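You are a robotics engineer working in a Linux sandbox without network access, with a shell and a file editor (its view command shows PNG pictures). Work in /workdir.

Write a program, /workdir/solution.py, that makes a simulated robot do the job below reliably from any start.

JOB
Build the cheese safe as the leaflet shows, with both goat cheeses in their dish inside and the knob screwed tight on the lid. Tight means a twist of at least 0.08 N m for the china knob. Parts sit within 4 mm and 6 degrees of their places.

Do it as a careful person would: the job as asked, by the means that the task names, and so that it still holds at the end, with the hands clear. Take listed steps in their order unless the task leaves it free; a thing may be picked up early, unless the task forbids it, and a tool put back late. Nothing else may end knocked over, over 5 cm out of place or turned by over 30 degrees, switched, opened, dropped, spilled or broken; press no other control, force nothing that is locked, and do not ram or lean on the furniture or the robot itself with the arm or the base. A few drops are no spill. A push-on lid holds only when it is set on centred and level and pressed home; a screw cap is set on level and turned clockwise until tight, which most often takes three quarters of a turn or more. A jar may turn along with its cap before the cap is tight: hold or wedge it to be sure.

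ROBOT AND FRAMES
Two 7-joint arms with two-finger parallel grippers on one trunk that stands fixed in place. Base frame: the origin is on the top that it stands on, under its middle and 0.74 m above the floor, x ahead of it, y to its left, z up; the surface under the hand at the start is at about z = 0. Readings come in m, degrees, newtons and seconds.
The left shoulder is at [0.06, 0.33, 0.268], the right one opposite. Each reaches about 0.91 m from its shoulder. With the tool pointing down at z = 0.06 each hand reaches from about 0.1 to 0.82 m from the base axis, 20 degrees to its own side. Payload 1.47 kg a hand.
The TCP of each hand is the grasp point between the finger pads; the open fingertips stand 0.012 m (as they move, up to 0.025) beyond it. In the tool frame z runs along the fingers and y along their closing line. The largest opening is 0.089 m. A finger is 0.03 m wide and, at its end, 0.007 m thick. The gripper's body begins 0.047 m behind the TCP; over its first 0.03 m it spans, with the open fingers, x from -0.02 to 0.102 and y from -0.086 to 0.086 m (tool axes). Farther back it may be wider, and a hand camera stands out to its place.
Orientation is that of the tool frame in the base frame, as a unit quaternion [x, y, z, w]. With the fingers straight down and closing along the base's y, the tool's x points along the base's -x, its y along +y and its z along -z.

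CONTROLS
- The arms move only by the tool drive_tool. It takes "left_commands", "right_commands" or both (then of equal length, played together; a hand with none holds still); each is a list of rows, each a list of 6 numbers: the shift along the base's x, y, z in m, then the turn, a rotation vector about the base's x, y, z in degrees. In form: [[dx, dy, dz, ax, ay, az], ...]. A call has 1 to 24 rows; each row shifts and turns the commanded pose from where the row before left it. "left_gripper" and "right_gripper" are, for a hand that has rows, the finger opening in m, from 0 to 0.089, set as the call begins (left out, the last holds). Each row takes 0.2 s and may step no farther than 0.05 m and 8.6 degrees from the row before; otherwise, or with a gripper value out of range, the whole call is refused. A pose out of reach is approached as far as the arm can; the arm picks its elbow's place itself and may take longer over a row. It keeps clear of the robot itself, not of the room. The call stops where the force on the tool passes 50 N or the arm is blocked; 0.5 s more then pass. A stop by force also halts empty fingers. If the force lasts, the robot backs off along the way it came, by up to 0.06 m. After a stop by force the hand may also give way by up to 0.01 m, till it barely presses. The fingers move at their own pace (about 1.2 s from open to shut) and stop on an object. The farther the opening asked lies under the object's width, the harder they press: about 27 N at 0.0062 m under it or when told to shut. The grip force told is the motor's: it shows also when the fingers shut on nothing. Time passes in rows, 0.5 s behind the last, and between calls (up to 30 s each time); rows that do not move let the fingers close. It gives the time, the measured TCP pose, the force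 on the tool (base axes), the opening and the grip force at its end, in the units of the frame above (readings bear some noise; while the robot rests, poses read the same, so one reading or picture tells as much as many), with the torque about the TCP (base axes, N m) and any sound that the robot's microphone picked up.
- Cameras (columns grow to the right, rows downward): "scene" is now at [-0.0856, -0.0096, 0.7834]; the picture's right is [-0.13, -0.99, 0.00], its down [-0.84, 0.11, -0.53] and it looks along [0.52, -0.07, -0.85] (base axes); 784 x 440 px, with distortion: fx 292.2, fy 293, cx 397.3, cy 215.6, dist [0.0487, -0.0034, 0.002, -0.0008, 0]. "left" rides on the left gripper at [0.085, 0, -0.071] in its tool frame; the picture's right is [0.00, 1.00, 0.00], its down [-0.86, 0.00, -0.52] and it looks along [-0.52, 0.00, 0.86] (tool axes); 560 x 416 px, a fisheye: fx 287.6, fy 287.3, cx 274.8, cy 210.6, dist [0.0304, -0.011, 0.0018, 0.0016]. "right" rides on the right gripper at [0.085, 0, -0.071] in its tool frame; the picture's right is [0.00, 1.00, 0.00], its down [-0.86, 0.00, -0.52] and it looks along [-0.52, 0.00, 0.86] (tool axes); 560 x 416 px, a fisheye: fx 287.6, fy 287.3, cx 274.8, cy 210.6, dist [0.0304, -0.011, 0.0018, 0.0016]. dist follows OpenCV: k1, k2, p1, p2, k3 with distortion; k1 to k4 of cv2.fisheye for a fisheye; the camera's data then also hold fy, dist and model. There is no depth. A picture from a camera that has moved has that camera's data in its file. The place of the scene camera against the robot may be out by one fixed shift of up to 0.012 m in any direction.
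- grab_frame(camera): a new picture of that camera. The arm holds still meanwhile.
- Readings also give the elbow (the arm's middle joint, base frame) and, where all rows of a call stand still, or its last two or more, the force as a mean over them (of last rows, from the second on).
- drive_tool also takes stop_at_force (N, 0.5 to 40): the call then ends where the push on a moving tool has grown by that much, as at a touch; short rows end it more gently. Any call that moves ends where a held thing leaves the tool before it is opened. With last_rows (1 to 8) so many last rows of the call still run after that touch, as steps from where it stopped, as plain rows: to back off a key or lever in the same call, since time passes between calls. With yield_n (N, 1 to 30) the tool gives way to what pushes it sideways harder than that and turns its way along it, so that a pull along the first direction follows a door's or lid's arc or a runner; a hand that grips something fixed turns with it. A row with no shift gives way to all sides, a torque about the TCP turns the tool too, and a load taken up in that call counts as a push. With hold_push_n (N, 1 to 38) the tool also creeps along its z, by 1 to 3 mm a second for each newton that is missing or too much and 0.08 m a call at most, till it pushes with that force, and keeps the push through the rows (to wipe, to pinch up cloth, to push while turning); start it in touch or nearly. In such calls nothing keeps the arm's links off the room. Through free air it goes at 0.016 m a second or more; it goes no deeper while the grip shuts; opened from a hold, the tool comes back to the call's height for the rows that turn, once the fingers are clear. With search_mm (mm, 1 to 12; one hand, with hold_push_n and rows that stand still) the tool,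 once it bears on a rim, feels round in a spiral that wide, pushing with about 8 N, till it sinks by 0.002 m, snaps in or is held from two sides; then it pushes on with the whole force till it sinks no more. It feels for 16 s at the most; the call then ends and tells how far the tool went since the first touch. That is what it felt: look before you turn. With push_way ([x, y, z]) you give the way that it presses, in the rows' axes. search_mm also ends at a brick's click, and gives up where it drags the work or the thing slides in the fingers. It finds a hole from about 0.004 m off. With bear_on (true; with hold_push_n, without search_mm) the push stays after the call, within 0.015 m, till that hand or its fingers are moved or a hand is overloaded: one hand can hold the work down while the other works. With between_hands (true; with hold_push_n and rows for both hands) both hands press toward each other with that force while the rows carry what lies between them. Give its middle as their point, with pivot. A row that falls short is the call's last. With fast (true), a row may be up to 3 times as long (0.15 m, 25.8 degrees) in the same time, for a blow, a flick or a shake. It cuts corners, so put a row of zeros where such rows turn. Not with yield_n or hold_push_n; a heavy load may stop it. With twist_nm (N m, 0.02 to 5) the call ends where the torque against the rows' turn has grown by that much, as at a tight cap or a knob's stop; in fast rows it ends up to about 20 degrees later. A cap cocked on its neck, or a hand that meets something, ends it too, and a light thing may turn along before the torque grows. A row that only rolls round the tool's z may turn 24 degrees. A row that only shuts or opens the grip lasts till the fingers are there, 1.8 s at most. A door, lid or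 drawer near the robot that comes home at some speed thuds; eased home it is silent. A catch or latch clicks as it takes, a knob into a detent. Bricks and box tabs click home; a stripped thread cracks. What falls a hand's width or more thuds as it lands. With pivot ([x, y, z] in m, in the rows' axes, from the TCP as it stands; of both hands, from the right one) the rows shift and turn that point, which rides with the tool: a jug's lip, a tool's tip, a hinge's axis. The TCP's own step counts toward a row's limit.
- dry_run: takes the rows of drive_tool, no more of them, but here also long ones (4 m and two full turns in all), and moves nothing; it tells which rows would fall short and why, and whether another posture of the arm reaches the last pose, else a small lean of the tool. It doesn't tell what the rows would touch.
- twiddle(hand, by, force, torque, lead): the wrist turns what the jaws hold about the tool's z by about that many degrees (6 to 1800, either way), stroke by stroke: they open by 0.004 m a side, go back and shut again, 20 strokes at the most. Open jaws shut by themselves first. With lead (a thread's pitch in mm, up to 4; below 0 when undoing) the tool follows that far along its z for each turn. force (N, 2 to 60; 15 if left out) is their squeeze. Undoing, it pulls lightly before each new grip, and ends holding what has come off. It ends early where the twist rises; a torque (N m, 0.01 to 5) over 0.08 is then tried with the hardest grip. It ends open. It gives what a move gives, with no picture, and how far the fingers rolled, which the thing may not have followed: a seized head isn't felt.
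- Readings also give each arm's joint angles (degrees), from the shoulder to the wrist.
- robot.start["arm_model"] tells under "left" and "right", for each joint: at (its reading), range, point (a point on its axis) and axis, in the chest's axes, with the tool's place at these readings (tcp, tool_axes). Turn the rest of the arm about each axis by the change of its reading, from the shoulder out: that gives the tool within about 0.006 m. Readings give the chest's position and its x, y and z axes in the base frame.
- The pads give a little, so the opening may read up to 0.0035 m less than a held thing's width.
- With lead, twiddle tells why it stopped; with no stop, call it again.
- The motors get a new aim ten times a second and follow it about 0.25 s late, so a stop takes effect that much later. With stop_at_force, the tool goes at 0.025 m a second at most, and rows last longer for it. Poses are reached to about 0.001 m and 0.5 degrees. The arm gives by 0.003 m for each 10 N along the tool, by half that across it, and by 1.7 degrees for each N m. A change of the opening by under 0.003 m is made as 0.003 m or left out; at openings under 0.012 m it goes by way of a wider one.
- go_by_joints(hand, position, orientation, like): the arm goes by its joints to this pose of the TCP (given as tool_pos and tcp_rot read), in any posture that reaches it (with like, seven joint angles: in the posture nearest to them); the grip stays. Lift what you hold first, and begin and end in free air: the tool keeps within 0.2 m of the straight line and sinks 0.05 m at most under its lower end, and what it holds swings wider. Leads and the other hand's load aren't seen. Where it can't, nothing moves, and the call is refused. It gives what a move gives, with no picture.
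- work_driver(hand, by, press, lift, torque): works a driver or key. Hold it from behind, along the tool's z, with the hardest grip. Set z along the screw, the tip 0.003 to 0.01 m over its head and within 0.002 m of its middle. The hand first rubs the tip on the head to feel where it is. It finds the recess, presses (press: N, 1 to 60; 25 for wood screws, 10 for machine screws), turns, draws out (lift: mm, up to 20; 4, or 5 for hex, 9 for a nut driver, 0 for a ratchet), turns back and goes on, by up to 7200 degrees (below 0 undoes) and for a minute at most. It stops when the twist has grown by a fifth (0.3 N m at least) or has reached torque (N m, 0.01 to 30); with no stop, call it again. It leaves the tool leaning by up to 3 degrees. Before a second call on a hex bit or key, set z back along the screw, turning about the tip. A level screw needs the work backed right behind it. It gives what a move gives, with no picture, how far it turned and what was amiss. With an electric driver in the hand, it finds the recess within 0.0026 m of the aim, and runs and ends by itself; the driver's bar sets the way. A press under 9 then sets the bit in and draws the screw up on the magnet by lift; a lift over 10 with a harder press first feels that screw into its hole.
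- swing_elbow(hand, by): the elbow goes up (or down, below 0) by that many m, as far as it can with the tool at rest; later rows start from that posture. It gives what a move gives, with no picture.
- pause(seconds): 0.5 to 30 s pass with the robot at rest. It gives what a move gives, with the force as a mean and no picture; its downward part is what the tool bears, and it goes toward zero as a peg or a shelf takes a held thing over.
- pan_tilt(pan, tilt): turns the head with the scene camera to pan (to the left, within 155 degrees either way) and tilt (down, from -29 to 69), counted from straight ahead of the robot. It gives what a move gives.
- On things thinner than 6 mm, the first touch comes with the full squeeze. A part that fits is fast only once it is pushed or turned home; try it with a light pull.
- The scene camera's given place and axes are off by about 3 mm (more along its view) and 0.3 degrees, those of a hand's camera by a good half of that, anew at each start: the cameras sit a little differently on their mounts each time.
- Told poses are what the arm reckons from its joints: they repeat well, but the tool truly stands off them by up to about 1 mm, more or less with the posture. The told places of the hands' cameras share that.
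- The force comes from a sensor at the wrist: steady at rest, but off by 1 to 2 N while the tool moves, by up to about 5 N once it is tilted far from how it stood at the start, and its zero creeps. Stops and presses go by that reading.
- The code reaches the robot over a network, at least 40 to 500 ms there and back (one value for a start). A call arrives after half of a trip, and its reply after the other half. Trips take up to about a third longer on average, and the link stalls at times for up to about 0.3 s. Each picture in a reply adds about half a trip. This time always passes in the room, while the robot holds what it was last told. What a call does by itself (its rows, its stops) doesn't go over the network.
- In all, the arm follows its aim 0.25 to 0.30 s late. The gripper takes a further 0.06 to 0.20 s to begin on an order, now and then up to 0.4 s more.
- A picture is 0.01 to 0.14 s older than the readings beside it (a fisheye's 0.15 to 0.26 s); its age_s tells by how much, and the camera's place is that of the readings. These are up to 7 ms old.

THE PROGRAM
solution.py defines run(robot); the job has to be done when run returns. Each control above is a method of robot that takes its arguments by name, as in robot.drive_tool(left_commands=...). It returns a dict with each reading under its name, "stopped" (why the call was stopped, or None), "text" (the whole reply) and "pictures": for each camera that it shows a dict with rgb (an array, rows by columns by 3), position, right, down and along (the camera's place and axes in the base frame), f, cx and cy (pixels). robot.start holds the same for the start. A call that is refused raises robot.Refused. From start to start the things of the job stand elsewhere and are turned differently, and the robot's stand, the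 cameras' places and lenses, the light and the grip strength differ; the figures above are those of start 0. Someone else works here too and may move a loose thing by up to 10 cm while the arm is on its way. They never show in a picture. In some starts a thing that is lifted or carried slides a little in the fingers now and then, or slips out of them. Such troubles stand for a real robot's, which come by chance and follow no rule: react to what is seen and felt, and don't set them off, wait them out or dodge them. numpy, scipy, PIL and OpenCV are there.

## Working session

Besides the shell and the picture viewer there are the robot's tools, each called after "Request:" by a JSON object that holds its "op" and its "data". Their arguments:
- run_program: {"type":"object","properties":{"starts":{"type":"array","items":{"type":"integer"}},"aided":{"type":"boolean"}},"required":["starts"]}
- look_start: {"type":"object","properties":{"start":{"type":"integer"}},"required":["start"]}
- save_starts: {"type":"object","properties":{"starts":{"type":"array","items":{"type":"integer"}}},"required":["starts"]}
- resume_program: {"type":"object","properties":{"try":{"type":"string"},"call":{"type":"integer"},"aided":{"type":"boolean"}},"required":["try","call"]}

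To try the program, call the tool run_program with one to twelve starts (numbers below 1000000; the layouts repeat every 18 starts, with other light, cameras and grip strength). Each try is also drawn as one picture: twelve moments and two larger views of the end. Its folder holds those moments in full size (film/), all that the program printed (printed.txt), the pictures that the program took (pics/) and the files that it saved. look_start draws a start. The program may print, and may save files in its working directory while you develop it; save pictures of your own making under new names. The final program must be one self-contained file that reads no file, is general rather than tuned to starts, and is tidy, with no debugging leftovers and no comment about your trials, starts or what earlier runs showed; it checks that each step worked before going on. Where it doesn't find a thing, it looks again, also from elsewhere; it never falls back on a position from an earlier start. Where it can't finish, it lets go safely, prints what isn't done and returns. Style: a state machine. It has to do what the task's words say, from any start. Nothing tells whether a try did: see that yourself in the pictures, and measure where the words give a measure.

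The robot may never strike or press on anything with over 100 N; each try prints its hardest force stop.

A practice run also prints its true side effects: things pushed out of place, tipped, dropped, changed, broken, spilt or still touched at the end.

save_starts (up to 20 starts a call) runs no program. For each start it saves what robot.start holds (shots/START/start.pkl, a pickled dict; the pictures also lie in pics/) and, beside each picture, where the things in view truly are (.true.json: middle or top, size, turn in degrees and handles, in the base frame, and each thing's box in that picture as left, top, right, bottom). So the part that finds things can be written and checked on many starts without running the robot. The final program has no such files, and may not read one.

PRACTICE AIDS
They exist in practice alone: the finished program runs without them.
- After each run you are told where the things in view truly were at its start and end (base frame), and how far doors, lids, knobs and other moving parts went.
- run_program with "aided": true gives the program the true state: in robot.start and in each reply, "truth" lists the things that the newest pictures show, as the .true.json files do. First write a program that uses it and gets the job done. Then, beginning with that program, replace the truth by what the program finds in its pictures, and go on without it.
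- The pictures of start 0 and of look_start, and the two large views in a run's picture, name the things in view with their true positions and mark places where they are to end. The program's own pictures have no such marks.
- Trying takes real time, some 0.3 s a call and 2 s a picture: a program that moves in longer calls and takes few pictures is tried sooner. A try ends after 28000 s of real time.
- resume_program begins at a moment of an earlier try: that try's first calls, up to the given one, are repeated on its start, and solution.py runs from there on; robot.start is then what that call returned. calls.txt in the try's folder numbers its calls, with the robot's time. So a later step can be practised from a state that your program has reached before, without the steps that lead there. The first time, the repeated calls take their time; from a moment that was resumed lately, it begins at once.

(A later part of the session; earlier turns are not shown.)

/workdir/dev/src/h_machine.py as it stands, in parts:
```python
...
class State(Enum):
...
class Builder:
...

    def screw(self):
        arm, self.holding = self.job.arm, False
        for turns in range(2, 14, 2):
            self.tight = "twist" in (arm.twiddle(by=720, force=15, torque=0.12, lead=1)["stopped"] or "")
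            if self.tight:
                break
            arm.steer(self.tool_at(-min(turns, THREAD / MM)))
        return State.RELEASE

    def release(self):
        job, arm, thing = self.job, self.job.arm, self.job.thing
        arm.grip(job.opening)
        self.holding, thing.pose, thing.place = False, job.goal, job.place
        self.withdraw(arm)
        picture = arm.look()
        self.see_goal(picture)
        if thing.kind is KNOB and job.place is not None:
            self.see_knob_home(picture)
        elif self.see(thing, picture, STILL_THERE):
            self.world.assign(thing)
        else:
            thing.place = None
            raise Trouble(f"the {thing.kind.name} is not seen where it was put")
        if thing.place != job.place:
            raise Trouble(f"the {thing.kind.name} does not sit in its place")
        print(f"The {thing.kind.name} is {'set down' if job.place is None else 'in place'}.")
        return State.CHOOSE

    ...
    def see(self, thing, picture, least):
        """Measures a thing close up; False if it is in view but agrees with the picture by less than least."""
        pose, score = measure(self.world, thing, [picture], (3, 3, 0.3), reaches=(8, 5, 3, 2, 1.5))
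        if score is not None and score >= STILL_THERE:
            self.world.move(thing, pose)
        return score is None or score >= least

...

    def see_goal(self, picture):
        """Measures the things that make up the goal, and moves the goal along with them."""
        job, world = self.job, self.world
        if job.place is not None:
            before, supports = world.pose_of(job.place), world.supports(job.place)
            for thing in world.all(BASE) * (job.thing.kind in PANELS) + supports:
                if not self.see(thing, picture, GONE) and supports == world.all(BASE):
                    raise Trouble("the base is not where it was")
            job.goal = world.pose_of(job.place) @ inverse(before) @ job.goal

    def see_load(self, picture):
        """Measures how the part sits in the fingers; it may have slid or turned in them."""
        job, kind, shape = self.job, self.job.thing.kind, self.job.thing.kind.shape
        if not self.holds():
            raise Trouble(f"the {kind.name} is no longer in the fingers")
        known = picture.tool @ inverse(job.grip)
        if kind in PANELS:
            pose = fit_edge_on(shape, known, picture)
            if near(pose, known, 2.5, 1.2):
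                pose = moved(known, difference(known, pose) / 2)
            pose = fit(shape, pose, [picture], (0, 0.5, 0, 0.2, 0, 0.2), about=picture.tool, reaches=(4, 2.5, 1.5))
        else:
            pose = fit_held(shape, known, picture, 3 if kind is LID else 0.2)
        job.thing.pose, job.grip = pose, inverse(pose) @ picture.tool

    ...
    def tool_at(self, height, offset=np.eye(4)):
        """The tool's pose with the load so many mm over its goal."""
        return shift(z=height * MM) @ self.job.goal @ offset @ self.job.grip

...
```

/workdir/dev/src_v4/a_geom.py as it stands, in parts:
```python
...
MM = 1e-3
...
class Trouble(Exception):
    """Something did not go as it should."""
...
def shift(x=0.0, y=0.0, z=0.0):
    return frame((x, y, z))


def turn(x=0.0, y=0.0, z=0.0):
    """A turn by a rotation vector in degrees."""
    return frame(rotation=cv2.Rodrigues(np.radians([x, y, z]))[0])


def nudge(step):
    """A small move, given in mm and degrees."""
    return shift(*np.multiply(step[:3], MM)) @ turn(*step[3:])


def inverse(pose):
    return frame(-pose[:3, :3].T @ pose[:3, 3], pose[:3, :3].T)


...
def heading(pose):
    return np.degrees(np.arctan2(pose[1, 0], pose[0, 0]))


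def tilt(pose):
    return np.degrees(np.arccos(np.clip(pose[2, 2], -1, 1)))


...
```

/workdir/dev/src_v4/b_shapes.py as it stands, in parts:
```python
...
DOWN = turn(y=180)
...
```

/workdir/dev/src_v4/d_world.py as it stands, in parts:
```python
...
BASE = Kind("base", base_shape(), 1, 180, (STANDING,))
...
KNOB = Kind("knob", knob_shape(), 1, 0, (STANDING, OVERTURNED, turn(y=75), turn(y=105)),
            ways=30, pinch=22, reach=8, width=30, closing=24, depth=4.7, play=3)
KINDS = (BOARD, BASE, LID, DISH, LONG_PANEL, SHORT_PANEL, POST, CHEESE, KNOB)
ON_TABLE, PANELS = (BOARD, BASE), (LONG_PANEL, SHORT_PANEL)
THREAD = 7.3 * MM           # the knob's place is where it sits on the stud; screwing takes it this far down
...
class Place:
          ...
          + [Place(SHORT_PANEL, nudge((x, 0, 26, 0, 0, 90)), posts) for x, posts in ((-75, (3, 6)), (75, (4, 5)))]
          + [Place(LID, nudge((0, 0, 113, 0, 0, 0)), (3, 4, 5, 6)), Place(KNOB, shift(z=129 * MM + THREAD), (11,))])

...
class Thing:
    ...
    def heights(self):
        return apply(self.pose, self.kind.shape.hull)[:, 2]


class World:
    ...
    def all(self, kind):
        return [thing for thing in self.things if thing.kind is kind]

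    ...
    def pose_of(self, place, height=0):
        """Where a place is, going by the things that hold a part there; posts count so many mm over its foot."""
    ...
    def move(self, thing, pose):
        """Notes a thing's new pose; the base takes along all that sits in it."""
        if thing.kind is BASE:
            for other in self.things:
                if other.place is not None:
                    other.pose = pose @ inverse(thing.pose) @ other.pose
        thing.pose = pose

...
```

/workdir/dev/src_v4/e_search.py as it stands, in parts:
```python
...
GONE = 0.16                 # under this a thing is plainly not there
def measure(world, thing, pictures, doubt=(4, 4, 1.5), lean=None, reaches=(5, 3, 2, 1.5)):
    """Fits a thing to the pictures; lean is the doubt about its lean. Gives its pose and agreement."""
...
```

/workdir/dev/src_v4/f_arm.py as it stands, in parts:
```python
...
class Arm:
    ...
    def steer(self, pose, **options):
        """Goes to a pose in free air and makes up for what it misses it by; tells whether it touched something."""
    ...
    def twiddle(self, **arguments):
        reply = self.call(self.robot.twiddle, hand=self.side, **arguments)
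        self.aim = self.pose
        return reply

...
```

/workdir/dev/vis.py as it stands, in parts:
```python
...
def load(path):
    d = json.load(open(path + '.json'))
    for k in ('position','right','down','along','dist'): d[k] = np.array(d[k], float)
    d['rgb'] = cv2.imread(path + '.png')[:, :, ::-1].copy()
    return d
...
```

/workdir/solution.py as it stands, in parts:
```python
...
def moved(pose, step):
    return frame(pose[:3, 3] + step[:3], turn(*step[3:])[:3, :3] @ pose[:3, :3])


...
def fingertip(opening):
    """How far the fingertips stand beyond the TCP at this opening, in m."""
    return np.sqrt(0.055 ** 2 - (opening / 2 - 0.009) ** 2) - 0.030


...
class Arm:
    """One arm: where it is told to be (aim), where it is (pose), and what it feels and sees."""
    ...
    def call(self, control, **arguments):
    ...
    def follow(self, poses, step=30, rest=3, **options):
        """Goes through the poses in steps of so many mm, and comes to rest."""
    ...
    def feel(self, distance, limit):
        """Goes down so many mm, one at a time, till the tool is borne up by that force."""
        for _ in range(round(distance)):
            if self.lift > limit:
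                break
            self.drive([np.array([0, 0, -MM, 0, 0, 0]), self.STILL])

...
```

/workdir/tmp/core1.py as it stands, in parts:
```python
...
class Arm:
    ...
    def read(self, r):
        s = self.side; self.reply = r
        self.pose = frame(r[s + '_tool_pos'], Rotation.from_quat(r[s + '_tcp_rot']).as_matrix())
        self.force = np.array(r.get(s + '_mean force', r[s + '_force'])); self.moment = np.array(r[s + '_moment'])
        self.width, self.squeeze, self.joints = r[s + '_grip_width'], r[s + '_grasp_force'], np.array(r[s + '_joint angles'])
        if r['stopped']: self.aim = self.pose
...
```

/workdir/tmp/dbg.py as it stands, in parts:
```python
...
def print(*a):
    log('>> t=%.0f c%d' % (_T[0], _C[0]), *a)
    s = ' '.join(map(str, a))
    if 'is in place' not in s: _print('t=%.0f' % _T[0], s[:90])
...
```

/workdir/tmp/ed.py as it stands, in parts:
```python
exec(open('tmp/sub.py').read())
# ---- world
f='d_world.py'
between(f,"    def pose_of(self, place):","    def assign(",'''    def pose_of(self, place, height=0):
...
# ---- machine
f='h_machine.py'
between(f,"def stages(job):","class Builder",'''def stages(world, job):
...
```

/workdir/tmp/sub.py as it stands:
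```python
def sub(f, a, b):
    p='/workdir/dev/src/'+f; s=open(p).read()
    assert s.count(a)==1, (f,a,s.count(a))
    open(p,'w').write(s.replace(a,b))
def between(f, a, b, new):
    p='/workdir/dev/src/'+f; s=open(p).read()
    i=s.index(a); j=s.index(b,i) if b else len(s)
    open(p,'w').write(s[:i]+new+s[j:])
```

```bash
cd /workdir; for s in 61 63 64 65 66 67 68; do echo == $s; grep -n "knob sunk" runs/026_start$s/log.txt; done; sed -n '/JOB.* lid/,$p' runs/026_start66/log.txt | cut -c1-220 | head -70
```

```text
== 61
254:   knob sunk 7.4 lid vs base [-1.3  1.8  1.5  0.  -0.  -2.4]
== 63
258:   knob sunk -3.4 lid vs base [-2.2  1.7  1.5  0.  -0.   0.9]
269:   knob sunk 5.1 lid vs base [-0.2  0.6  1.8  0.  -0.  -0.9]
== 64
256:   knob sunk 6.6 lid vs base [ 1.8  0.9  1.2  0.  -0.  -1.8]
== 65
245:   knob sunk 6.7 lid vs base [-1.2 -0.8  1.   0.  -0.   0.5]
== 66
225:   knob sunk 6.3 lid vs base [ 2.9  2.6  1.6 -0.   0.   0.1]
== 67
218:   knob sunk 6.9 lid vs base [ 5.1  1.2  1.7  0.  -0.  -0.6]
== 68
218:   knob sunk 6.5 lid vs base [ 1.6 -0.8  0.4  0.  -0.  -1.2]
JOB t=1069 c628 right lid [ 418.4 -299.9   36. ] tilt 0 -> place 11 [317.5 -18.  113. ] pick [359.6   4.8  64.7 145.8   0.    0. ] put [404.5  50.5 155.7 207.4   0.    0. ]
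   see post #96 0.53 [-0.1  0.1  0.   0.5  0.9 -0.6] tilt 1.2
   see post #96 0.72 [0.1 0.  0.  0.4 1.3 0.3] tilt 1.4
   see post #96 0.64 [ 0.2 -0.2 -0.   0.5  1.3 -0.1] tilt 1.4
   see post #96 0.62 [ 0.1 -0.4  0.   0.5  1.2 -1. ] tilt 1.0
   see lid #97 0.86 [ 0.1 -0.8 -0.5 -0.  -0.  -0. ] tilt 0.0
   see lid #98 0.69 [ 0.  -0.1  0.3 -0.   0.   0. ] tilt 0.0
   see lid #99 0.85 [-0.1  0.1 -0.1 -0.  -0.  -0. ] tilt 0.0
   grip 0.0 -> w 5.6 F 21.3
   load #100 0.62 [-1.7 -0.3 -0.5 -0.4 -0.1  0.1] w 5.6 F 21.5
   load #101 0.62 [0.2 0.4 0.5 0.3 0.2 0.3] w 5.6 F 21.3
   load #102 0.57 [ 0.   0.1  0.   0.1 -0.1  0. ] w 5.6 F 21.3
   see post #102 -1.00 [0. 0. 0. 0. 0. 0.] tilt 1.2
   see post #102 -1.00 [0. 0. 0. 0. 0. 0.] tilt 1.4
   see post #102 -1.00 [0. 0. 0. 0. 0. 0.] tilt 1.4
   see post #102 -1.00 [0. 0. 0. 0. 0. 0.] tilt 1.0
   feel r0 touch [-0.4 -0.1  1.3  0.1  0.   0.3] tool [0.3 0.3] F [-0.9  0.   1.2] lim -1.5 t 1137.3
   see post #103 -1.00 [0. 0. 0. 0. 0. 0.] tilt 1.2
   see post #103 -1.00 [0. 0. 0. 0. 0. 0.] tilt 1.4
   see post #103 -1.00 [0. 0. 0. 0. 0. 0.] tilt 1.4
   see post #103 -1.00 [0. 0. 0. 0. 0. 0.] tilt 1.0
   see lid #103 0.61 [1.6 0.2 0.3 0.  0.  0.1] tilt 0.0
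>> t=1142 c671 The lid is in place.
JOB t=1142 c673 right knob [  73.  -219.6   15.5] tilt 0 -> place None [ 260. -520.    0.] pick [118.9  81.7  36.4 158.3  -0.  -30. ] put [284.  -43.1  36.4 193.1  -0.  -30. ]
   see knob #104 0.61 [ 0.8  0.3 -0.1 -0.  -0.  -0. ] tilt 0.0
   see knob #105 0.03 [ 0.6  3.4 -0.1  0.   0.  -0. ] tilt 0.0
>> t=1163 c681 APPROACH: the knob is not where it was
   grip 48.1 -> w 48.1 F 0.1
SURVEY t=1252 c740 #117 board [346 246   5] t0 s62; board [ 340 -301    5] t0 s53; base [319 -18  12] t0 s56; knob [  93 -121   15] t0 s60 placed [0, 1, 2, 3, 4, 5, 6, 7, 8, 9, 10, 11] []
JOB t=1286 c749 right knob [  93.2 -121.4   15.5] tilt 0 -> place 12 [323.2 -19.3 136.6] pick [211.2  81.   38.7 189.    0.    0. ] put [407.2  49.7 175.3 178.2   0.    0. ]
   see knob #118 0.83 [ 0.7  0.6 -0.1  0.  -0.   0. ] tilt 0.0
   see knob #119 0.65 [-0.3 -0.3 -0.   0.   0.   0. ] tilt 0.0
   see knob #120 0.50 [ 0.1 -0.4 -0.1  0.   0.  -0. ] tilt 0.0
   grip 24.0 -> w 30.1 F 21.0
   load #121 0.57 [-0.8  0.3 -1.2 -0.1 -0.2  0. ] w 30.1 F 21.0
   load #122 0.62 [-2.   0.1  2.8 -0.  -0.5  0. ] w 30.1 F 20.9
   load #123 0.62 [ 0.   0.1  0.  -0.   0.3 -0. ] w 30.1 F 20.8
   see lid #123 0.76 [-2.3  1.3  0.3 -0.   0.  -0.1] tilt 0.0
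   feel r0 touch [ 0.4  0.6  3.2  0.3 -0.1  0. ] tool [0.7 0.4] F [-0.2  0.6  1.2] lim 0.5 t 1339.5
   feel r0 touch [-1.3  0.7  3.  -0.4  0.1  0. ] tool [ 0.7 -1.3] F [-0.6  0.2  2. ] lim 0.6 t 1347.2
   feel r0 touch [ 0.  -2.8 -2.6  0.1  0.   0. ] tool [-2.8  0. ] F [-1.1  0.5  1.9] lim 0.6 t 1363.2
   twiddle ['time: 1413.7', 'fingers rolled: 720.0', 'strokes: 6'] [320.1 -18.3 172.6]
   twiddle ['time: 1466.8', 'fingers rolled: 720.0', 'strokes: 6'] [320.1 -16.4 173.4]
   ! 1526.3 the twist at the wrist rose to the torque asked for [] [321.4 -15.8 171.9]
   twiddle ['time: 1526.3', 'fingers rolled: 701.0', 'strokes: 7', 'stopped: the twist at the wrist rose to the torque asked for'] [321.4 -15.8 171.9]
   see lid #124 0.74 [ 1.4  2.3  0.1  0.  -0.   0.2] tilt 0.0
   knob sunk 6.3 lid vs base [ 2.9  2.6  1.6 -0.   0.   0.1]
>> t=1531 c805 The knob is in place.
>> t=1548 c811 The cheese safe is built.
```

```bash
cd /workdir; cat tmp/x1.py; cat dev/drops.py | head -120; cat tmp/t9.py | head -40
```

```text
np.set_printoptions(suppress=True, linewidth=200, precision=1)
def run(robot):
    arm = Arm(robot, 'left'); side='left'
    def F():
        return np.array(arm.call(robot.pause, seconds=0.5)[side+'_force'])
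    def T():
        r = robot.grab_frame(camera='left')
        for t in r.get('truth', []):
            if 'gauze' in t['name'] and t['centre'][0]<.26: return t['centre'], t['tilt']
        return None, None
    tip = fingertip(0)
    def at(x, y, z, yaw=90): return shift(x*MM, y*MM, z*MM+tip) @ turn(z=yaw) @ DOWN
    def rel(x=0,y=0,z=0,a=0,**k): arm.follow([moved(arm.aim, np.array([x*MM,y*MM,z*MM,0,0,a]))], **k)
    for h, pre, step in ((1.5, 2.5, 10), (3, 2.5, 10), (2, 3, 15)):
        arm.follow([at(115, 92, 130)], opening=0); arm.follow([at(115, 92, 10)]); arm.follow([at(115,92,h)], step=3); f0=F()
        arm.follow([at(165,92,h)], step=2, guard=1.5); rel(x=2)
        h=(arm.pose[2,3]-tip)/MM; print('h',h, F())
        for a in np.arange(step,91,step):
            x,_,z=(arm.pose[:3,3]-tip*UP)/MM; pts=[]
            if a<=50:
                b=np.arcsin((z-h)/95); wall=x+95*np.cos(b)+(6-h)*np.sin(b)
            for b in (a-step/2,a):
                c,s=np.cos(np.radians(b)),np.sin(np.radians(b))
                pts.append(at(wall-(95-pre)*c-(6-h)*s, 92, (95-pre)*s+h*c))
            arm.follow(pts, rest=2); f=F()-f0; rad=-f[0]*c+f[2]*s; cen,tl=T()
            print(a, 'wall %.1f rad %.1f tan %.1f'%(wall,rad,f[0]*s+f[2]*c), (arm.pose[:3,3]-tip*UP)*1000, cen, tl)
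            if tl==90: break
        rel(z=20); print('end',T())
        if T()[1]<5:
            arm.follow([at(285,92,135)]); arm.follow([at(285,92,130)]); arm.follow([at(wall+14,92,130)]); arm.follow([at(wall+14,92,90)]); arm.follow([at(wall-20,92,90)], step=5); rel(z=40); print('knocked',T())
# own rough MuJoCo model: where do dropped parts come to rest?  usage: drops.py part(0/1)
src=open('dev/offplan.py').read(); exec(src[:src.index('for n in list(range(18))')])
import mujoco
def fixtures(w):
    out=[]
    for t in w.things:
        P=frame(t.pose[:3,3]*(1,1,0),t.pose[:3,:3])
        if t.kind in PANELS: out+=placed(P,[box((0,y,20),(60,4,20)) for y in (-5.5,5.5)])
        if t.kind is POST: out+=placed(P,[box((x,y,15.5),(28 if y else 3.4,28 if x else 3.4,11)) for x,y in ((-12.3,0),(12.3,0),(0,-12.3),(0,12.3))])
        if t.kind is LID: out+=placed(P,[box((x,0,16),(14,90,12)) for x in (-50,50)])
    return out
def geom(pose,half,extra=''):
    q=Rotation.from_matrix(pose[:3,:3]).as_quat()
    return '<geom type="box" pos="%f %f %f" quat="%f %f %f %f" size="%f %f %f" %s/>'%(*pose[:3,3],q[3],*q[:3],*half,extra)
def solids(t):
    if t.kind is CHEESE: return '<geom type="cylinder" pos="%f %f %f" size="0.022 0.017"/>'%tuple(t.middle())
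    return ''.join(geom(*b) for b in t.boxes())
def drop(w,fix,thing,pose,vel,rng):
    q=Rotation.from_matrix(pose[:3,:3]).as_quat(); k=thing.kind
    own={CHEESE:'<geom type="cylinder" pos="0 0 .017" size="0.022 0.017"/>',KNOB:'<geom type="cylinder" pos="0 0 .0235" size="0.015 0.0075"/><geom type="cylinder" pos="0 0 .008" size="0.0097 0.008"/>'}.get(k) or ''.join(geom(*b) for b in k.shape.boxes)
    xml='<mujoco><option timestep="0.001" cone="elliptic" impratio="10"/><default><geom friction="0.5 0.005 0.0005" condim="6" solref="0.006 1" density="500"/></default><worldbody><geom type="plane" size="2 2 .1"/>'+''.join(solids(t) for t in w.things if t is not thing)+''.join(geom(*b) for b in fix+TRUNK)+'<body pos="%f %f %f" quat="%f %f %f %f"><freejoint/>%s</body></worldbody></mujoco>'%(*pose[:3,3],q[3],*q[:3],own)
    m=mujoco.MjModel.from_xml_string(xml); d=mujoco.MjData(m); d.qvel[:3]=vel+rng.normal(0,.01,3); d.qvel[3:]=rng.normal(0,.25,3)
    mujoco.mj_step(m,d,2500)
    return frame(d.qpos[:3].copy(),Rotation.from_quat(np.r_[d.qpos[4:7],d.qpos[3]]).as_matrix())
if __name__=='__main__':
  part=int(sys.argv[1]); rng=np.random.default_rng(part); out=[]
  for n in list(range(18))[part::2]:
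    b=Builder.__new__(Builder); b.arms=[OffArm('right'),OffArm('left')]; b.world=w=world_of(n); b.tight=False; b.jobs_begun=b.troubles=0; fix=fixtures(w)
    while w.open_places() and b.jobs_begun<18:
        b.choose(); j=b.job; obs=b.obstacles(j.thing); pick=j.thing.pose@j.grip; top=cleared(pick,j.boxes(),obs+HOLDERS)
        path=[pick,top]+route(j.arm,top,b.tool_at(j.depth+25),j.boxes(),obs)+[b.tool_at(j.depth+20)]; rows=[]; P=pick
        for k,(s,e) in enumerate(zip(path,path[1:])):
            dist,ang=apart(s,e); c=int(np.ceil(max(dist/(0.01 if k==0 else .025),ang/8.4)-1e-3)); rows+=[difference(s,e)/max(c,1)]*c
        for _ in range(4 if j.thing.kind in PANELS else 2):
            k=int(len(rows)*rng.random()**1.3); P=pick
            for r in rows[:k]: P=moved(P,r)
            rest=drop(w,fix,j.thing,P@inverse(j.grip),rows[k][:3]/0.2,rng)
            out.append((n,[(t.kind.name,t.pose,t.place) for t in w.things if t is not j.thing],j.thing.kind.name,rest,fix))
        j.thing.pose=j.goal; w.assign(j.thing)
  pickle.dump(out,open('tmp/drops%d.pkl'%part,'wb'))
exec(open('dev/off.py').read()); sys.path.insert(0,'tmp'); from nth import nth; import re
K={k.name:k for k in KINDS}
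def world_at(S,n):
    w=World(); w.things=[Thing(K[k],P,pl) for k,P,pl in S[n][3]]; return w
if __name__=='__main__':
 for s in (61,63,64,66,67):
  d='runs/026_start%d'%s; S=pickle.load(open(d+'/states.pkl','rb')); looks=[int(m) for m in re.findall(r'see base #(\d+)',open(d+'/log.txt').read())]; out=[]; ref=None
  for n in looks:
    side,mount,wd,things,job=S[n]; w=world_at(S,n); b=w.all(BASE)[0]
    if sum(t.place is not None for t in w.things)<7 or job[0]=='post': ref=b.pose; continue
    w.move(b,ref); p=loadpic(nth(d,n),wd,mount); r=[]
    for reaches in ((3,2,1.5),(8,5,3,2,1.5)):
        P,sc=measure(w,b,[p],(3,3,.3),reaches=reaches); r.append('%.1f/%d'%(apart(P,ref)[0]*1000,100*(sc or 0)))
    out.append(side[0]+' '+' '.join(r))
  print(s,' | '.join(out))
```

```bash
cd /workdir; ls runs/026_start66 runs/026_start66/film; cat runs/026_start66/printed.txt | tail -20; cat dev/off.py; cat dev/offplan.py
```

```text
runs/026_start66:
calls.txt
film
film.png
log.txt
pics
printed.txt
solution.py
states.pkl
world117.pkl
world18.pkl

runs/026_start66/film:
00_0s.png
01_49s.png
02_87s.png
03_141s.png
04_252s.png
05_352s.png
06_542s.png
07_709s.png
08_875s.png
09_1082s.png
10_1267s.png
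11_1548s.png
t=1163 APPROACH: the knob is not where it was
t=1548 The cheese safe is built.
# offline helpers: exec'd after the src modules
import glob, json, time, os, sys, pickle
for f in sorted(glob.glob('/workdir/dev/src/*.py')): exec(compile(open(f).read(), f, 'exec'))
np.set_printoptions(suppress=True, linewidth=200, precision=2)
MOUNT0 = frame((0.085, 0, -0.0702), Rotation.from_matrix(np.array([[0, 1, 0], [-.856, 0, -.517], [-.517, 0, .856]]).T).as_matrix())
def loadpic(path, opening=0.0888, mount=None):
    d = json.load(open(path[:-4] + '.json')); d['rgb'] = cv2.imread(path)[:, :, ::-1]
    pose = frame(d['position'], Rotation.from_matrix(np.array([d['right'], d['down'], d['along']]).T).as_matrix())
    return Picture(d, pose @ inverse(MOUNT0), MOUNT0 if mount is None else mount, opening)
def surveys():
    for d in sorted(glob.glob('/workdir/runs/010_*') + glob.glob('/workdir/runs/015_*')):
        n = int(d.split('start')[1]); files = [f for f in sorted(glob.glob(d + '/pics/*.png')) if 'scene' not in f and '/000_' not in f]
        yield n, files
def truth(n):
    out = {}
    for f in glob.glob('/workdir/shots/%d/pics/*.true.json' % (n % 18)):
        for t in json.load(open(f))['things']:
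            if 'centre' in t: out[(t['name'], tuple(t['centre']))] = t
    return list(out.values())
def overlay(pic, items, k=2, blinds=(), mask=True):
    im = np.clip(pic.rgb[:, :, ::-1], 0, 255).astype(np.uint8)
    if mask: im = np.where(pic.clear[..., None] > 0, im, im // 2 + np.uint8([60, 0, 60]))
    im = cv2.resize(im, None, fx=k, fy=k, interpolation=cv2.INTER_CUBIC)
    for shape, pose in items:
        p, t = pic.edges(shape, pose, blinds)
        for q in pic.project(apply(pose, p)): cv2.circle(im, tuple(np.round(((q + .5) * k - .5) * 16).astype(int)), 12, (0, 255, 0), -1, cv2.LINE_AA, 4)
    return im
NAMES={'goat cheese':CHEESE,'china knob':KNOB,'cheese safe base':BASE,'cheese safe lid':LID,'blue stoneware dish':DISH,'grooved post':POST,'long gauze panel':LONG_PANEL,'short gauze panel':SHORT_PANEL}
def report(w,n):
    T=truth(n); out=[]
    for k in KINDS:
        s=k.name[:5]+':'
        if len(w.all(k))<k.count: s+=' MISSING'
        for th in w.all(k):
            ts=[t for t in T if NAMES.get(t['name']) is k]
            s+=' %d'%(getattr(th,'score',0)*100)
            if ts:
                t=min(ts,key=lambda t:np.linalg.norm(th.middle()-t['centre'])); e=np.linalg.norm(th.middle()-t['centre'])*1000
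                dy=(heading(th.pose)-t['yaw']+k.period/2)%k.period-k.period/2 if k.period else 0
                if e>2.5: s+='(e%d)'%e
                if abs(dy)>3: s+='(y%d)'%dy
                if t['tilt'] or tilt(th.pose)>1: s+='(t%d/%d)'%(tilt(th.pose),t['tilt'])
        out.append(s)
    return ' '.join(out)
class FakeArm:
    mount=MOUNT0
def replay(d):
    """first survey of a run: returns world with the base, and the 6 calibrated survey pictures"""
    files=[f for f in sorted(glob.glob(d+'/pics/*.png')) if 'scene' not in f and '/000_' not in f][2:]
    pics=[loadpic(f) for f in files[:12]]; w=World(); arms={}
    for side,ps in (('right',pics[:6]),('left',pics[6:])):
        take_stock(w,ps[:3],(BASE,)); arms[side]=FakeArm(); calibrate(arms[side],w,ps)
    return w,pics[:3]+pics[6:9],pics,arms
exec(open('dev/off.py').read())
# offline planning over the true layouts
def world_of(n):
    w=World()
    for t in truth(n):
        k=NAMES.get(t['name']) or (BOARD if 'board' in t['name'] else None)
        if k is None: continue
        R=turn(z=t['yaw']+(90 if k is BOARD else 0))
        if t['tilt']: R=turn(z={1:176,5:-91,8:-88,13:179,10:0}.get(n%18, -90 if t['tilt']>90 else 177))@turn(y=t['tilt'])
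        c=np.array(t['centre']); 
        if k is BOARD: c[2]=.005
        if any(np.linalg.norm(o.middle()-c)<.01 for o in w.all(k)): continue
        w.things.append(Thing(k,frame(c-Thing(k,R).middle())@R))
    if len(w.all(BOARD))<2:
        L=w.all(LID)[0].pose
        if not any(b.pose[1,3]<0 for b in w.all(BOARD)): w.things.append(Thing(BOARD,shift(L[0,3]-.078,L[1,3])))
    w.fence(); return w
class OffArm(Arm):
    def __init__(s,side): s.side=side; s.shoulder=SHOULDERS[side]; s.outward=np.sign(s.shoulder[1]); s.aim=s.unpolar(.42,68*s.outward,.35); s.parked=True; s.beyond=[]
    def reaches(s,p): return True
for n in list(range(18))[int(sys.argv[1])::2]:
    b=Builder.__new__(Builder); b.arms=[OffArm('right'),OffArm('left')]; b.world=world_of(n); b.tight=False; b.jobs_begun=b.troubles=0; out=[]; t0=time.time()
    while b.world.open_places():
        try: b.choose()
        except Trouble as e: out.append('FAIL %s'%e); break
        j=b.job; a=j.arm.polar(j.thing.pose@j.grip); c=j.arm.polar(j.goal@j.grip)
        la,lc=np.hypot(*a[4:]),np.hypot(*c[4:])
        out.append(j.thing.kind.name[0].upper()+j.arm.side[0]+('(%d,%d,y%d)'%(la,lc,a[3]) if la+lc>1 else '')+('*' if j.place is None else ''))
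        j.thing.pose=j.goal; b.world.assign(j.thing)
        if len(out)>18: break
    print(n,' '.join(out),'%.0fs'%(time.time()-t0),flush=True)
```

```bash
cd /workdir; cat > tmp/ed1.py <<'EOF'
exec(open('tmp/sub.py').read())
between('h_machine.py', '    def screw(self):', '    def release(self):', '''    def screw(self):
        job, arm, world, self.holding = self.job, self.job.arm, self.world, False
        lid, top = world.supports(job.place)[0], self.tool_at(0)[2, 3]
        for turns in range(2, 14, 2):
            self.tight = "twist" in (arm.twiddle(by=720, force=15, torque=0.14, lead=1)["stopped"] or "")
            world.move(lid, shift(*(arm.pose - lid.pose)[:2, 3]) @ lid.pose)
            if self.tight:
                break
            # The lid has some play and follows the fingers, so they lead it over the middle of the base.
            spot = arm.pose[:2, 3] + np.clip((world.all(BASE)[0].pose - arm.pose)[:2, 3], -2 * MM, 2 * MM)
            arm.steer(shift(*spot, top - min(turns * MM, THREAD)) @ turn(z=heading(arm.pose @ DOWN)) @ DOWN)
        job.goal = world.pose_of(job.place)
        return State.RELEASE

''')
sub('d_world.py', 'nudge((0, 0, 113, 0, 0, 0)), (3, 4, 5, 6)), Place(KNOB, shift(z=129 * MM + THREAD)', 'nudge((0, 0, 114, 0, 0, 0)), (3, 4, 5, 6)), Place(KNOB, shift(z=130 * MM + THREAD)')
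sub('h_machine.py', '''        pose, score = measure(self.world, thing, [picture], (3, 3, 0.3), reaches=(8, 5, 3, 2, 1.5))
        if score is not None''', '''        close, wide = (measure(self.world, thing, [picture], (3, 3, 0.3), reaches=reaches)
                       for reaches in ((3, 2, 1.5), (8, 5, 3, 2, 1.5)))
        pose, score = wide if (wide[1] or 0) > (close[1] or 0) + 0.03 else close
        if score is not None''')
between('h_machine.py', '    def see_goal(self, picture):', '    def see_load(self', '''    def see_goal(self, picture):
        """Measures the things that make up the goal, and moves the goal along with them."""
        job, world = self.job, self.world
        if job.place is None:
            return
        before, supports = world.pose_of(job.place), world.supports(job.place)
        for things in (supports, world.all(BASE) + supports):
            if all([self.see(thing, picture, GONE) for thing in things][-len(supports):]):
                job.goal = world.pose_of(job.place) @ inverse(before) @ job.goal
                return
        raise Trouble(f"a {supports[0].kind.name} is not where it was")

''')
EOF
python tmp/ed1.py; cat > tmp/s1.py <<'EOF'
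exec(open('dev/off.py').read())
K={k.name:k for k in KINDS}
D=pickle.load(open('tmp/drops0.pkl','rb'))+pickle.load(open('tmp/drops1.pkl','rb'))
from collections import Counter
for name in K:
    c=Counter()
    for n,things,k,P,fix in D:
        if k!=name: continue
        t=Thing(K[k],P); h=t.heights()*1000
        if K[k] in PANELS:
            s=np.degrees(np.arccos(min(1,abs(P[2,1]))))
            key=('s%02d'%(0 if s<2 else 5 if s<8 else 10 if s<15 else 20 if s<25 else 30 if s<40 else 50 if s<60 else 70 if s<87 else 90), 'low%d'%(0 if h.min()<5 else 10 if h.min()<15 else 25 if h.min()<40 else 60))
        else:
            s=tilt(P); s=min(s,180-s) if K[k].flip is not None else s
            key=('t%03d'%(0 if s<2 else 10 if s<20 else 45 if s<70 else 80 if s<88 else 90 if s<92 else 120 if s<178 else 180),'low%d'%(0 if h.min()<5 else 10 if h.min()<15 else 25 if h.min()<40 else 60))
        c[key]+=1
    if c: print(name,sum(c.values()),sorted(c.items()))
EOF
python tmp/s1.py
```

```text
lid 36 [(('t000', 'low0'), 1), (('t000', 'low25'), 15), (('t000', 'low60'), 9), (('t010', 'low0'), 1), (('t010', 'low10'), 3), (('t045', 'low0'), 1), (('t045', 'low10'), 6)]
dish 36 [(('t000', 'low10'), 18), (('t000', 'low25'), 7), (('t010', 'low0'), 3), (('t010', 'low10'), 2), (('t045', 'low0'), 5), (('t045', 'low10'), 1)]
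long panel 144 [(('s00', 'low0'), 9), (('s05', 'low0'), 6), (('s10', 'low0'), 4), (('s10', 'low10'), 2), (('s20', 'low0'), 4), (('s20', 'low10'), 2), (('s20', 'low25'), 1), (('s30', 'low0'), 3), (('s50', 'low0'), 5), (('s50', 'low10'), 2), (('s50', 'low25'), 1), (('s70', 'low0'), 6), (('s70', 'low10'), 15), (('s70', 'low25'), 1), (('s90', 'low0'), 20), (('s90', 'low10'), 54), (('s90', 'low25'), 2), (('s90', 'low60'), 7)]
short panel 144 [(('s00', 'low0'), 5), (('s00', 'low10'), 1), (('s00', 'low25'), 1), (('s00', 'low60'), 2), (('s05', 'low0'), 3), (('s05', 'low10'), 2), (('s05', 'low25'), 2), (('s10', 'low0'), 2), (('s10', 'low10'), 9), (('s20', 'low0'), 8), (('s20', 'low10'), 4), (('s30', 'low0'), 5), (('s30', 'low10'), 1), (('s30', 'low25'), 1), (('s50', 'low0'), 1), (('s50', 'low10'), 1), (('s50', 'low60'), 1), (('s70', 'low0'), 6), (('s70', 'low10'), 2), (('s70', 'low25'), 2), (('s70', 'low60'), 9), (('s90', 'low0'), 25), (('s90', 'low10'), 37), (('s90', 'low25'), 2), (('s90', 'low60'), 12)]
post 144 [(('t000', 'low0'), 26), (('t000', 'low10'), 53), (('t000', 'low25'), 15), (('t045', 'low0'), 3), (('t045', 'low10'), 6), (('t045', 'low25'), 1), (('t080', 'low0'), 13), (('t080', 'low10'), 7), (('t080', 'low25'), 1), (('t090', 'low0'), 6), (('t090', 'low10'), 9), (('t090', 'low25'), 4)]
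cheese 72 [(('t000', 'low0'), 15), (('t000', 'low10'), 27), (('t000', 'low25'), 10), (('t010', 'low0'), 4), (('t010', 'low25'), 3), (('t045', 'low0'), 3), (('t045', 'low10'), 1), (('t090', 'low0'), 4), (('t090', 'low10'), 4), (('t090', 'low25'), 1)]
knob 50 [(('t000', 'low0'), 31), (('t000', 'low60'), 4), (('t080', 'low0'), 5), (('t080', 'low10'), 3), (('t080', 'low60'), 1), (('t090', 'low0'), 3), (('t120', 'low0'), 1), (('t180', 'low0'), 2)]
```

```bash
cd /workdir; grep -n "SURVEY\|>> t" runs/026_start62/log.txt | tail -12 | cut -c1-330; cat dev/mont.py; cat tmp/nth.py; ls runs/026_start62/pics | wc -l; ls runs/026_start62
```

```text
194:>> t=1644 c1181 CHOOSE: neither hand can get at the next part
195:SURVEY t=1716 c1237 #227 board [390 299   5] t0 s59; board [ 394 -258    5] t0 s59; base [308  20  13] t0 s62; lid [ 472 -253   36] t0 s75; knob [ 164 -195   16] t0 s80; short [377 198  28] t108 s67 placed [0, 1, 2, 3, 4, 5, 6, 7, 8, 10] []
196:>> t=1716 c1237 CHOOSE: neither hand can get at the next part
197:SURVEY t=1789 c1294 #239 board [390 299   5] t0 s59; board [ 394 -258    5] t0 s59; base [308  21  13] t0 s62; lid [ 472 -253   36] t0 s75; knob [ 164 -195   16] t0 s80; short [377 198  28] t108 s67 placed [0, 1, 2, 3, 4, 5, 6, 7, 8, 10] []
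198:>> t=1789 c1294 CHOOSE: neither hand can get at the next part
199:SURVEY t=1864 c1350 #251 board [390 299   5] t0 s59; board [ 394 -258    5] t0 s59; base [308  21  13] t0 s62; lid [ 472 -253   36] t0 s75; knob [ 164 -195   16] t0 s80; short [377 198  28] t108 s67 placed [0, 1, 2, 3, 4, 5, 6, 7, 8, 10] []
200:>> t=1864 c1350 CHOOSE: neither hand can get at the next part
201:SURVEY t=1934 c1406 #263 board [390 299   5] t0 s59; board [ 394 -258    5] t0 s59; base [309  20  13] t0 s62; lid [ 472 -253   36] t0 s75; knob [ 164 -195   16] t0 s80; short [377 198  28] t108 s67 placed [0, 1, 2, 3, 4, 5, 6, 7, 8, 10] []
202:>> t=1934 c1406 CHOOSE: neither hand can get at the next part
203:SURVEY t=2010 c1462 #275 board [390 299   5] t0 s59; board [ 394 -258    5] t0 s59; base [308  21  13] t0 s62; lid [ 473 -253   36] t0 s75; knob [ 164 -195   16] t0 s80; short [377 198  28] t108 s67 placed [0, 1, 2, 3, 4, 5, 6, 7, 8, 10] []
204:>> t=2010 c1462 CHOOSE: neither hand can get at the next part
205:>> t=2027 c1469 Not done: short panel not in place, lid not in place, knob not in place, knob not screwed tight
import sys, cv2, numpy as np
# mont.py out cols scale rot files...
out, cols, sc, rot = sys.argv[1], int(sys.argv[2]), float(sys.argv[3]), int(sys.argv[4])
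ims=[]
for f in sys.argv[5:]:
    im=cv2.imread(f)
    if rot: im=cv2.rotate(im,cv2.ROTATE_180)
    im=cv2.resize(im,None,fx=sc,fy=sc,interpolation=cv2.INTER_CUBIC if sc>=1 else cv2.INTER_AREA)
    cv2.putText(im,f.split('/')[-1][:-4],(5,15),0,0.5,(0,255,255),1)
    ims.append(im)
h=max(i.shape[0] for i in ims); w=max(i.shape[1] for i in ims)
ims=[cv2.copyMakeBorder(i,0,h-i.shape[0],0,w-i.shape[1],0) for i in ims]
while len(ims)%cols: ims.append(ims[0]*0)
cv2.imwrite(out,np.vstack([np.hstack(ims[i:i+cols]) for i in range(0,len(ims),cols)]))
import glob,sys,os
def nth(d,n):
    fs=[f for f in glob.glob(d+'/pics/*.png') if 'scene' not in f and '/000_' not in f]
    fs.sort(key=lambda f:int(os.path.basename(f).split('_')[0]))
    return fs[2:][n-1]
if __name__=='__main__': print(' '.join(nth(sys.argv[1],int(n)) for n in sys.argv[2:]))
560
calls.txt
film
film.png
log.txt
pics
printed.txt
solution.py
states.pkl
world112.pkl
world131.pkl
world143.pkl
world155.pkl
world167.pkl
world179.pkl
world18.pkl
world191.pkl
world203.pkl
world215.pkl
world227.pkl
world239.pkl
world251.pkl
world263.pkl
world275.pkl
world47.pkl
```

```bash
cd /workdir; python dev/mont.py tmp/m.png 2 1 0 $(python tmp/nth.py runs/026_start62 222 223 224 225)
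```

```text
(no output)
```

View /workdir/tmp/m.png

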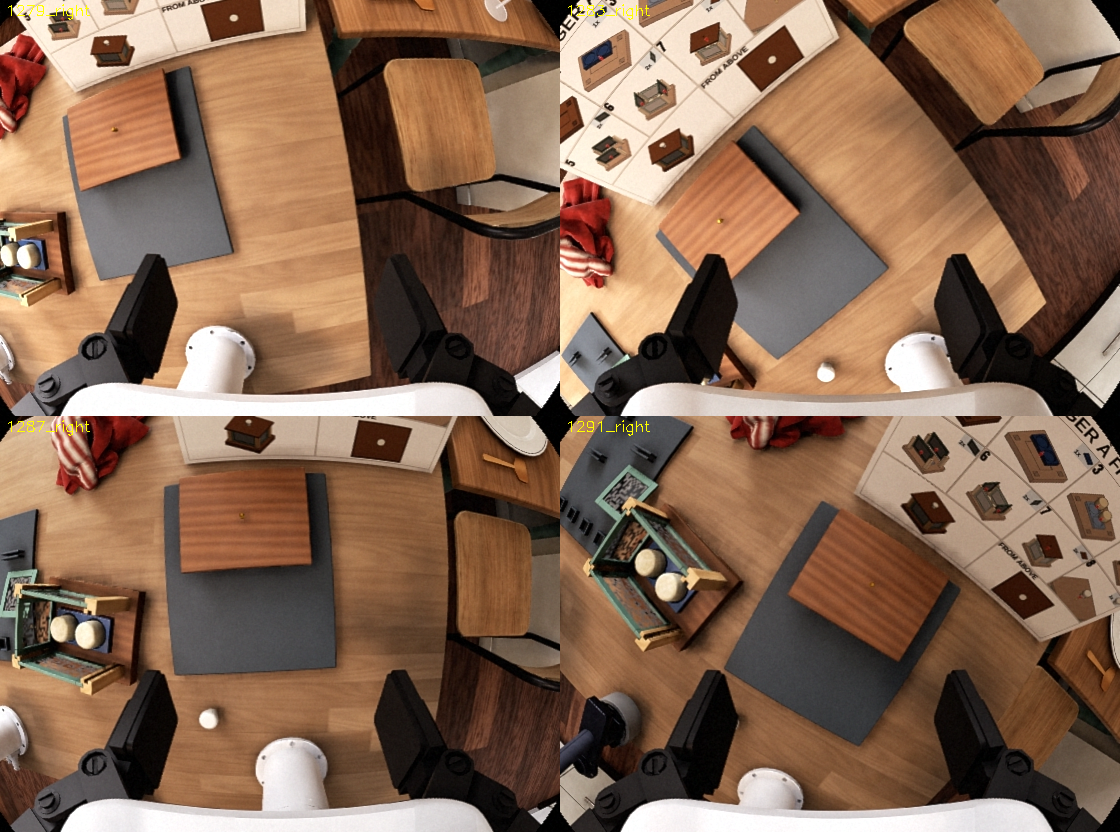

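```bash
cd /workdir; python dev/mont.py tmp/m.png 2 1 0 $(python tmp/nth.py runs/026_start62 216 217 218 219)
```

```text
(no output)
```

View /workdir/tmp/m.png

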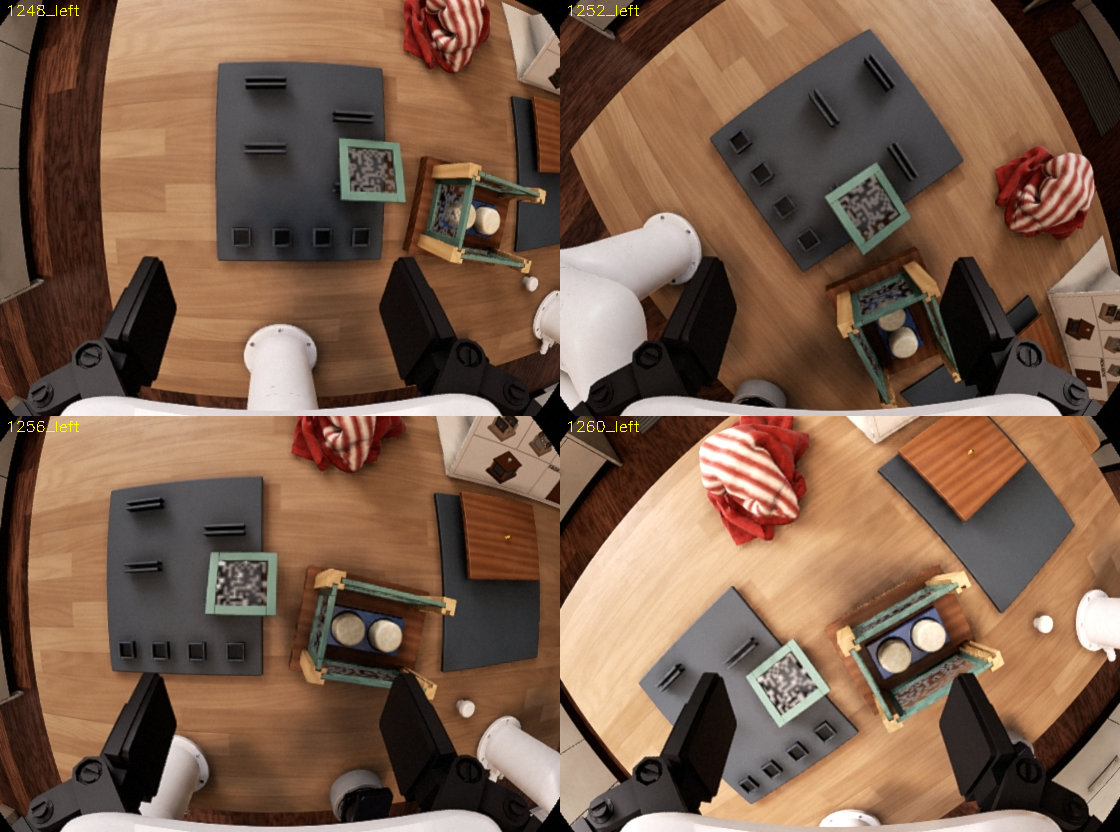

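```bash
cd /workdir; cat > tmp/x2.py <<'EOF'

np.set_printoptions(suppress=True, linewidth=200, precision=1)
def run(robot):
    arm = Arm(robot, 'left'); side='left'
    def F():
        r = arm.call(robot.pause, seconds=0.5)
        return np.array(r[side+'_force']), np.array(r[side+'_moment'])*1000
    def T():
        r = robot.grab_frame(camera='left')
        for t in r.get('truth', []):
            if 'gauze' in t['name'] and t['centre'][0]<.26 and t['tilt']>45: return np.array(t['centre'])*1000, t['yaw']
        return None, None
    def at(x, y, z, yaw, w): return shift(x*MM, y*MM, z*MM+fingertip(w*MM)) @ turn(z=yaw) @ DOWN
    def rel(x=0,y=0,z=0,a=0,**k): return arm.follow([moved(arm.aim, np.array([x*MM,y*MM,z*MM,0,0,a]))], **k)
    arm.follow([shift(z=.12-arm.aim[2,3])@arm.aim]); c,yaw=T(); print(c,yaw, heading(arm.pose@DOWN))
    for w,N in ((76,3),(76,7),(0,3)):
        arm.follow([at(c[0],c[1],10,180,w)], opening=w); f0,m0=F()
        for leg in ((0,0,-10),)*2+((0,0,10),)*2+((-10,0,7),)*2+((0,-10,7),)*1+((10,0,-7),)*2+((0,10,-7),)*1:
            arm.feel(10,f0[2]+N); hit=rel(x=leg[0],y=leg[1],a=leg[2],step=5,rest=2,guard=8); f,m=F()
            print(w,leg,hit,f-f0,m-m0,(arm.pose[:2,3])*1000,'%.1f'%heading(arm.pose@DOWN),*T())
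        rel(z=30); c,yaw=T(); print('end',c,yaw)
EOF
cat dev/src/[a-g]*.py tmp/x2.py > solution.py; grep -n "" runs/020_start0/calls.txt | sed -n 60,66p | cut -c1-150
```

```text
60:60 93.6 s drive_tool
61:61 95.7 s drive_tool
62:62 98.0 s drive_tool
63:63 98.2 s grab_frame
```

Request:
{"op": "resume_program", "data": {"try": "020_start0", "call": 63, "aided": true}}

```text
start 0: the program crashed; ended at 163 s after 58 calls; force stops 0; side effects: none; picture: runs/031_start0/film.png
truly, at the start (base frame, m): cheese safe base middle [0.351, -0.125, 0.013], turned -97.0 degrees; grooved post middle [0.275, 0.24, 0.068], turned -90.0 degrees; grooved post middle [0.275, 0.18, 0.068], turned 0.0 degrees; grooved post middle [0.275, 0.12, 0.068], turned -90.0 degrees; grooved post middle [0.275, 0.06, 0.068], turned 0.0 degrees; long gauze panel middle [0.505, 0.205, 0.057], turned -90.0 degrees; long gauze panel middle [0.405, 0.205, 0.057], turned -90.0 degrees; short gauze panel middle [0.455, 0.075, 0.057], turned -90.0 degrees; short gauze panel middle [0.35, 0.075, 0.057], turned -90.0 degrees; blue stoneware dish middle [0.317, -0.327, 0.018], turned -75.0 degrees; goat cheese middle [0.328, -0.451, 0.027], turned -88.0 degrees; goat cheese middle [0.268, -0.519, 0.027], turned -15.0 degrees; cheese safe lid middle [0.459, -0.394, 0.036], turned -88.0 degrees; china knob middle [0.227, -0.325, 0.026], turned 65.0 degrees; panel board middle [0.39, 0.15, 0.015], turned -90.0 degrees; lid board middle [0.381, -0.397, 0.011], turned -88.0 degrees
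truly, at the end (base frame, m): cheese safe base middle [0.351, -0.125, 0.013], turned -97.0 degrees; grooved post middle [0.275, 0.24, 0.068], turned -90.0 degrees; grooved post middle [0.275, 0.18, 0.068], turned 0.0 degrees; grooved post middle [0.275, 0.12, 0.068], turned -90.0 degrees; grooved post middle [0.275, 0.06, 0.068], turned 0.0 degrees; long gauze panel middle [0.505, 0.205, 0.057], turned -90.0 degrees; long gauze panel middle [0.185, -0.006, 0.003], turned -92.0 degrees; short gauze panel middle [0.455, 0.075, 0.057], turned -90.0 degrees; short gauze panel middle [0.35, 0.075, 0.057], turned -90.0 degrees; blue stoneware dish middle [0.317, -0.327, 0.018], turned -75.0 degrees; goat cheese middle [0.328, -0.451, 0.027], turned -88.0 degrees; goat cheese middle [0.268, -0.519, 0.027], turned -15.0 degrees; cheese safe lid middle [0.459, -0.394, 0.036], turned -88.0 degrees; china knob middle [0.227, -0.325, 0.026], turned 65.0 degrees; panel board middle [0.39, 0.15, 0.015], turned -90.0 degrees; lid board middle [0.381, -0.397, 0.011], turned -88.0 degrees
[179.   2.   3.] -92.0 89.99982806142377
76 (0, 0, -10) True [-0.2  0.3  1.5] [30. 50. 20.] [179.3   1.2] 175.8 [180.   2.   3.] -93.0
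76 (0, 0, -10) False [-0.2 -0.2  4.8] [50. 60. 90.] [179.7   0.2] 165.9 [180.   1.   3.] -93.0
76 (0, 0, 10) False [1.6 1.1 5.7] [  50.   50. -110.] [180.3   0.5] 175.8 [180.   1.   3.] -93.0
76 (0, 0, 10) True [0.3 1.  3.1] [-30.  40. -10.] [180.1   1. ] 178.2 [179.   1.   3.] -93.0
76 (-10, 0, 7) False [0.2 0.1 0.1] [-30.  50. -10.] [170.    0.3] -174.8 [176.   1.   3.] -92.0
76 (-10, 0, 7) False [1.9 0.4 4.5] [ 80.  60. -60.] [161.   -0.4] -168.1 [167.   2.   3.] -86.0
76 (0, -10, 7) False [0.5 1.6 4.6] [  0.  60. -50.] [160.3 -10.5] -161.1 [166.  -7.   3.] -80.0
76 (10, 0, -7) False [-0.7  0.3  4.7] [110.  30.  60.] [169.2  -9.8] -167.7 [176.  -8.   3.] -85.0
76 (10, 0, -7) False [-1.1  1.2  5. ] [50. 40. 80.] [179.6 -10.7] -174.5 [186.  -9.   3.] -92.0
76 (0, 10, -7) False [-0.3 -1.7  3.9] [  0. 100.  60.] [179.8  -1.7] 178.5 [186.  -8.   3.] -92.0
end [185.  -5.   3.] -92.0
Traceback (most recent call last):
  File "solution.py", line 1166, in run
    arm.feel(10,f0[2]+N); hit=rel(x=leg[0],y=leg[1],a=leg[2],step=5,rest=2,guard=8); f,m=F()
    ~~~~~~~~^^^^^^^^^^^^
  File "solution.py", line 980, in feel
    self.drive([np.array([0, 0, -MM, 0, 0, 0]), self.STILL])
    ~~~~~~~~~~^^^^^^^^^^^^^^^^^^^^^^^^^^^^^^^^^^^^^^^^^^^^^^
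  File "solution.py", line 943, in drive
    raise Trouble(reply["stopped"])
<run_path>.Trouble: stopped in row 1 (left hand): the held thing left the tool; the commanded pose is now the measured one
```

```bash
cd /workdir; python dev/mont.py tmp/m.png 2 1 0 $(python tmp/nth.py runs/026_start66 106 107 108 109 110 111 112 113 114 115 116 117 | tr ' ' '\n' | grep right | sed -n '1p;3p' )
```

```text
(no output)
```

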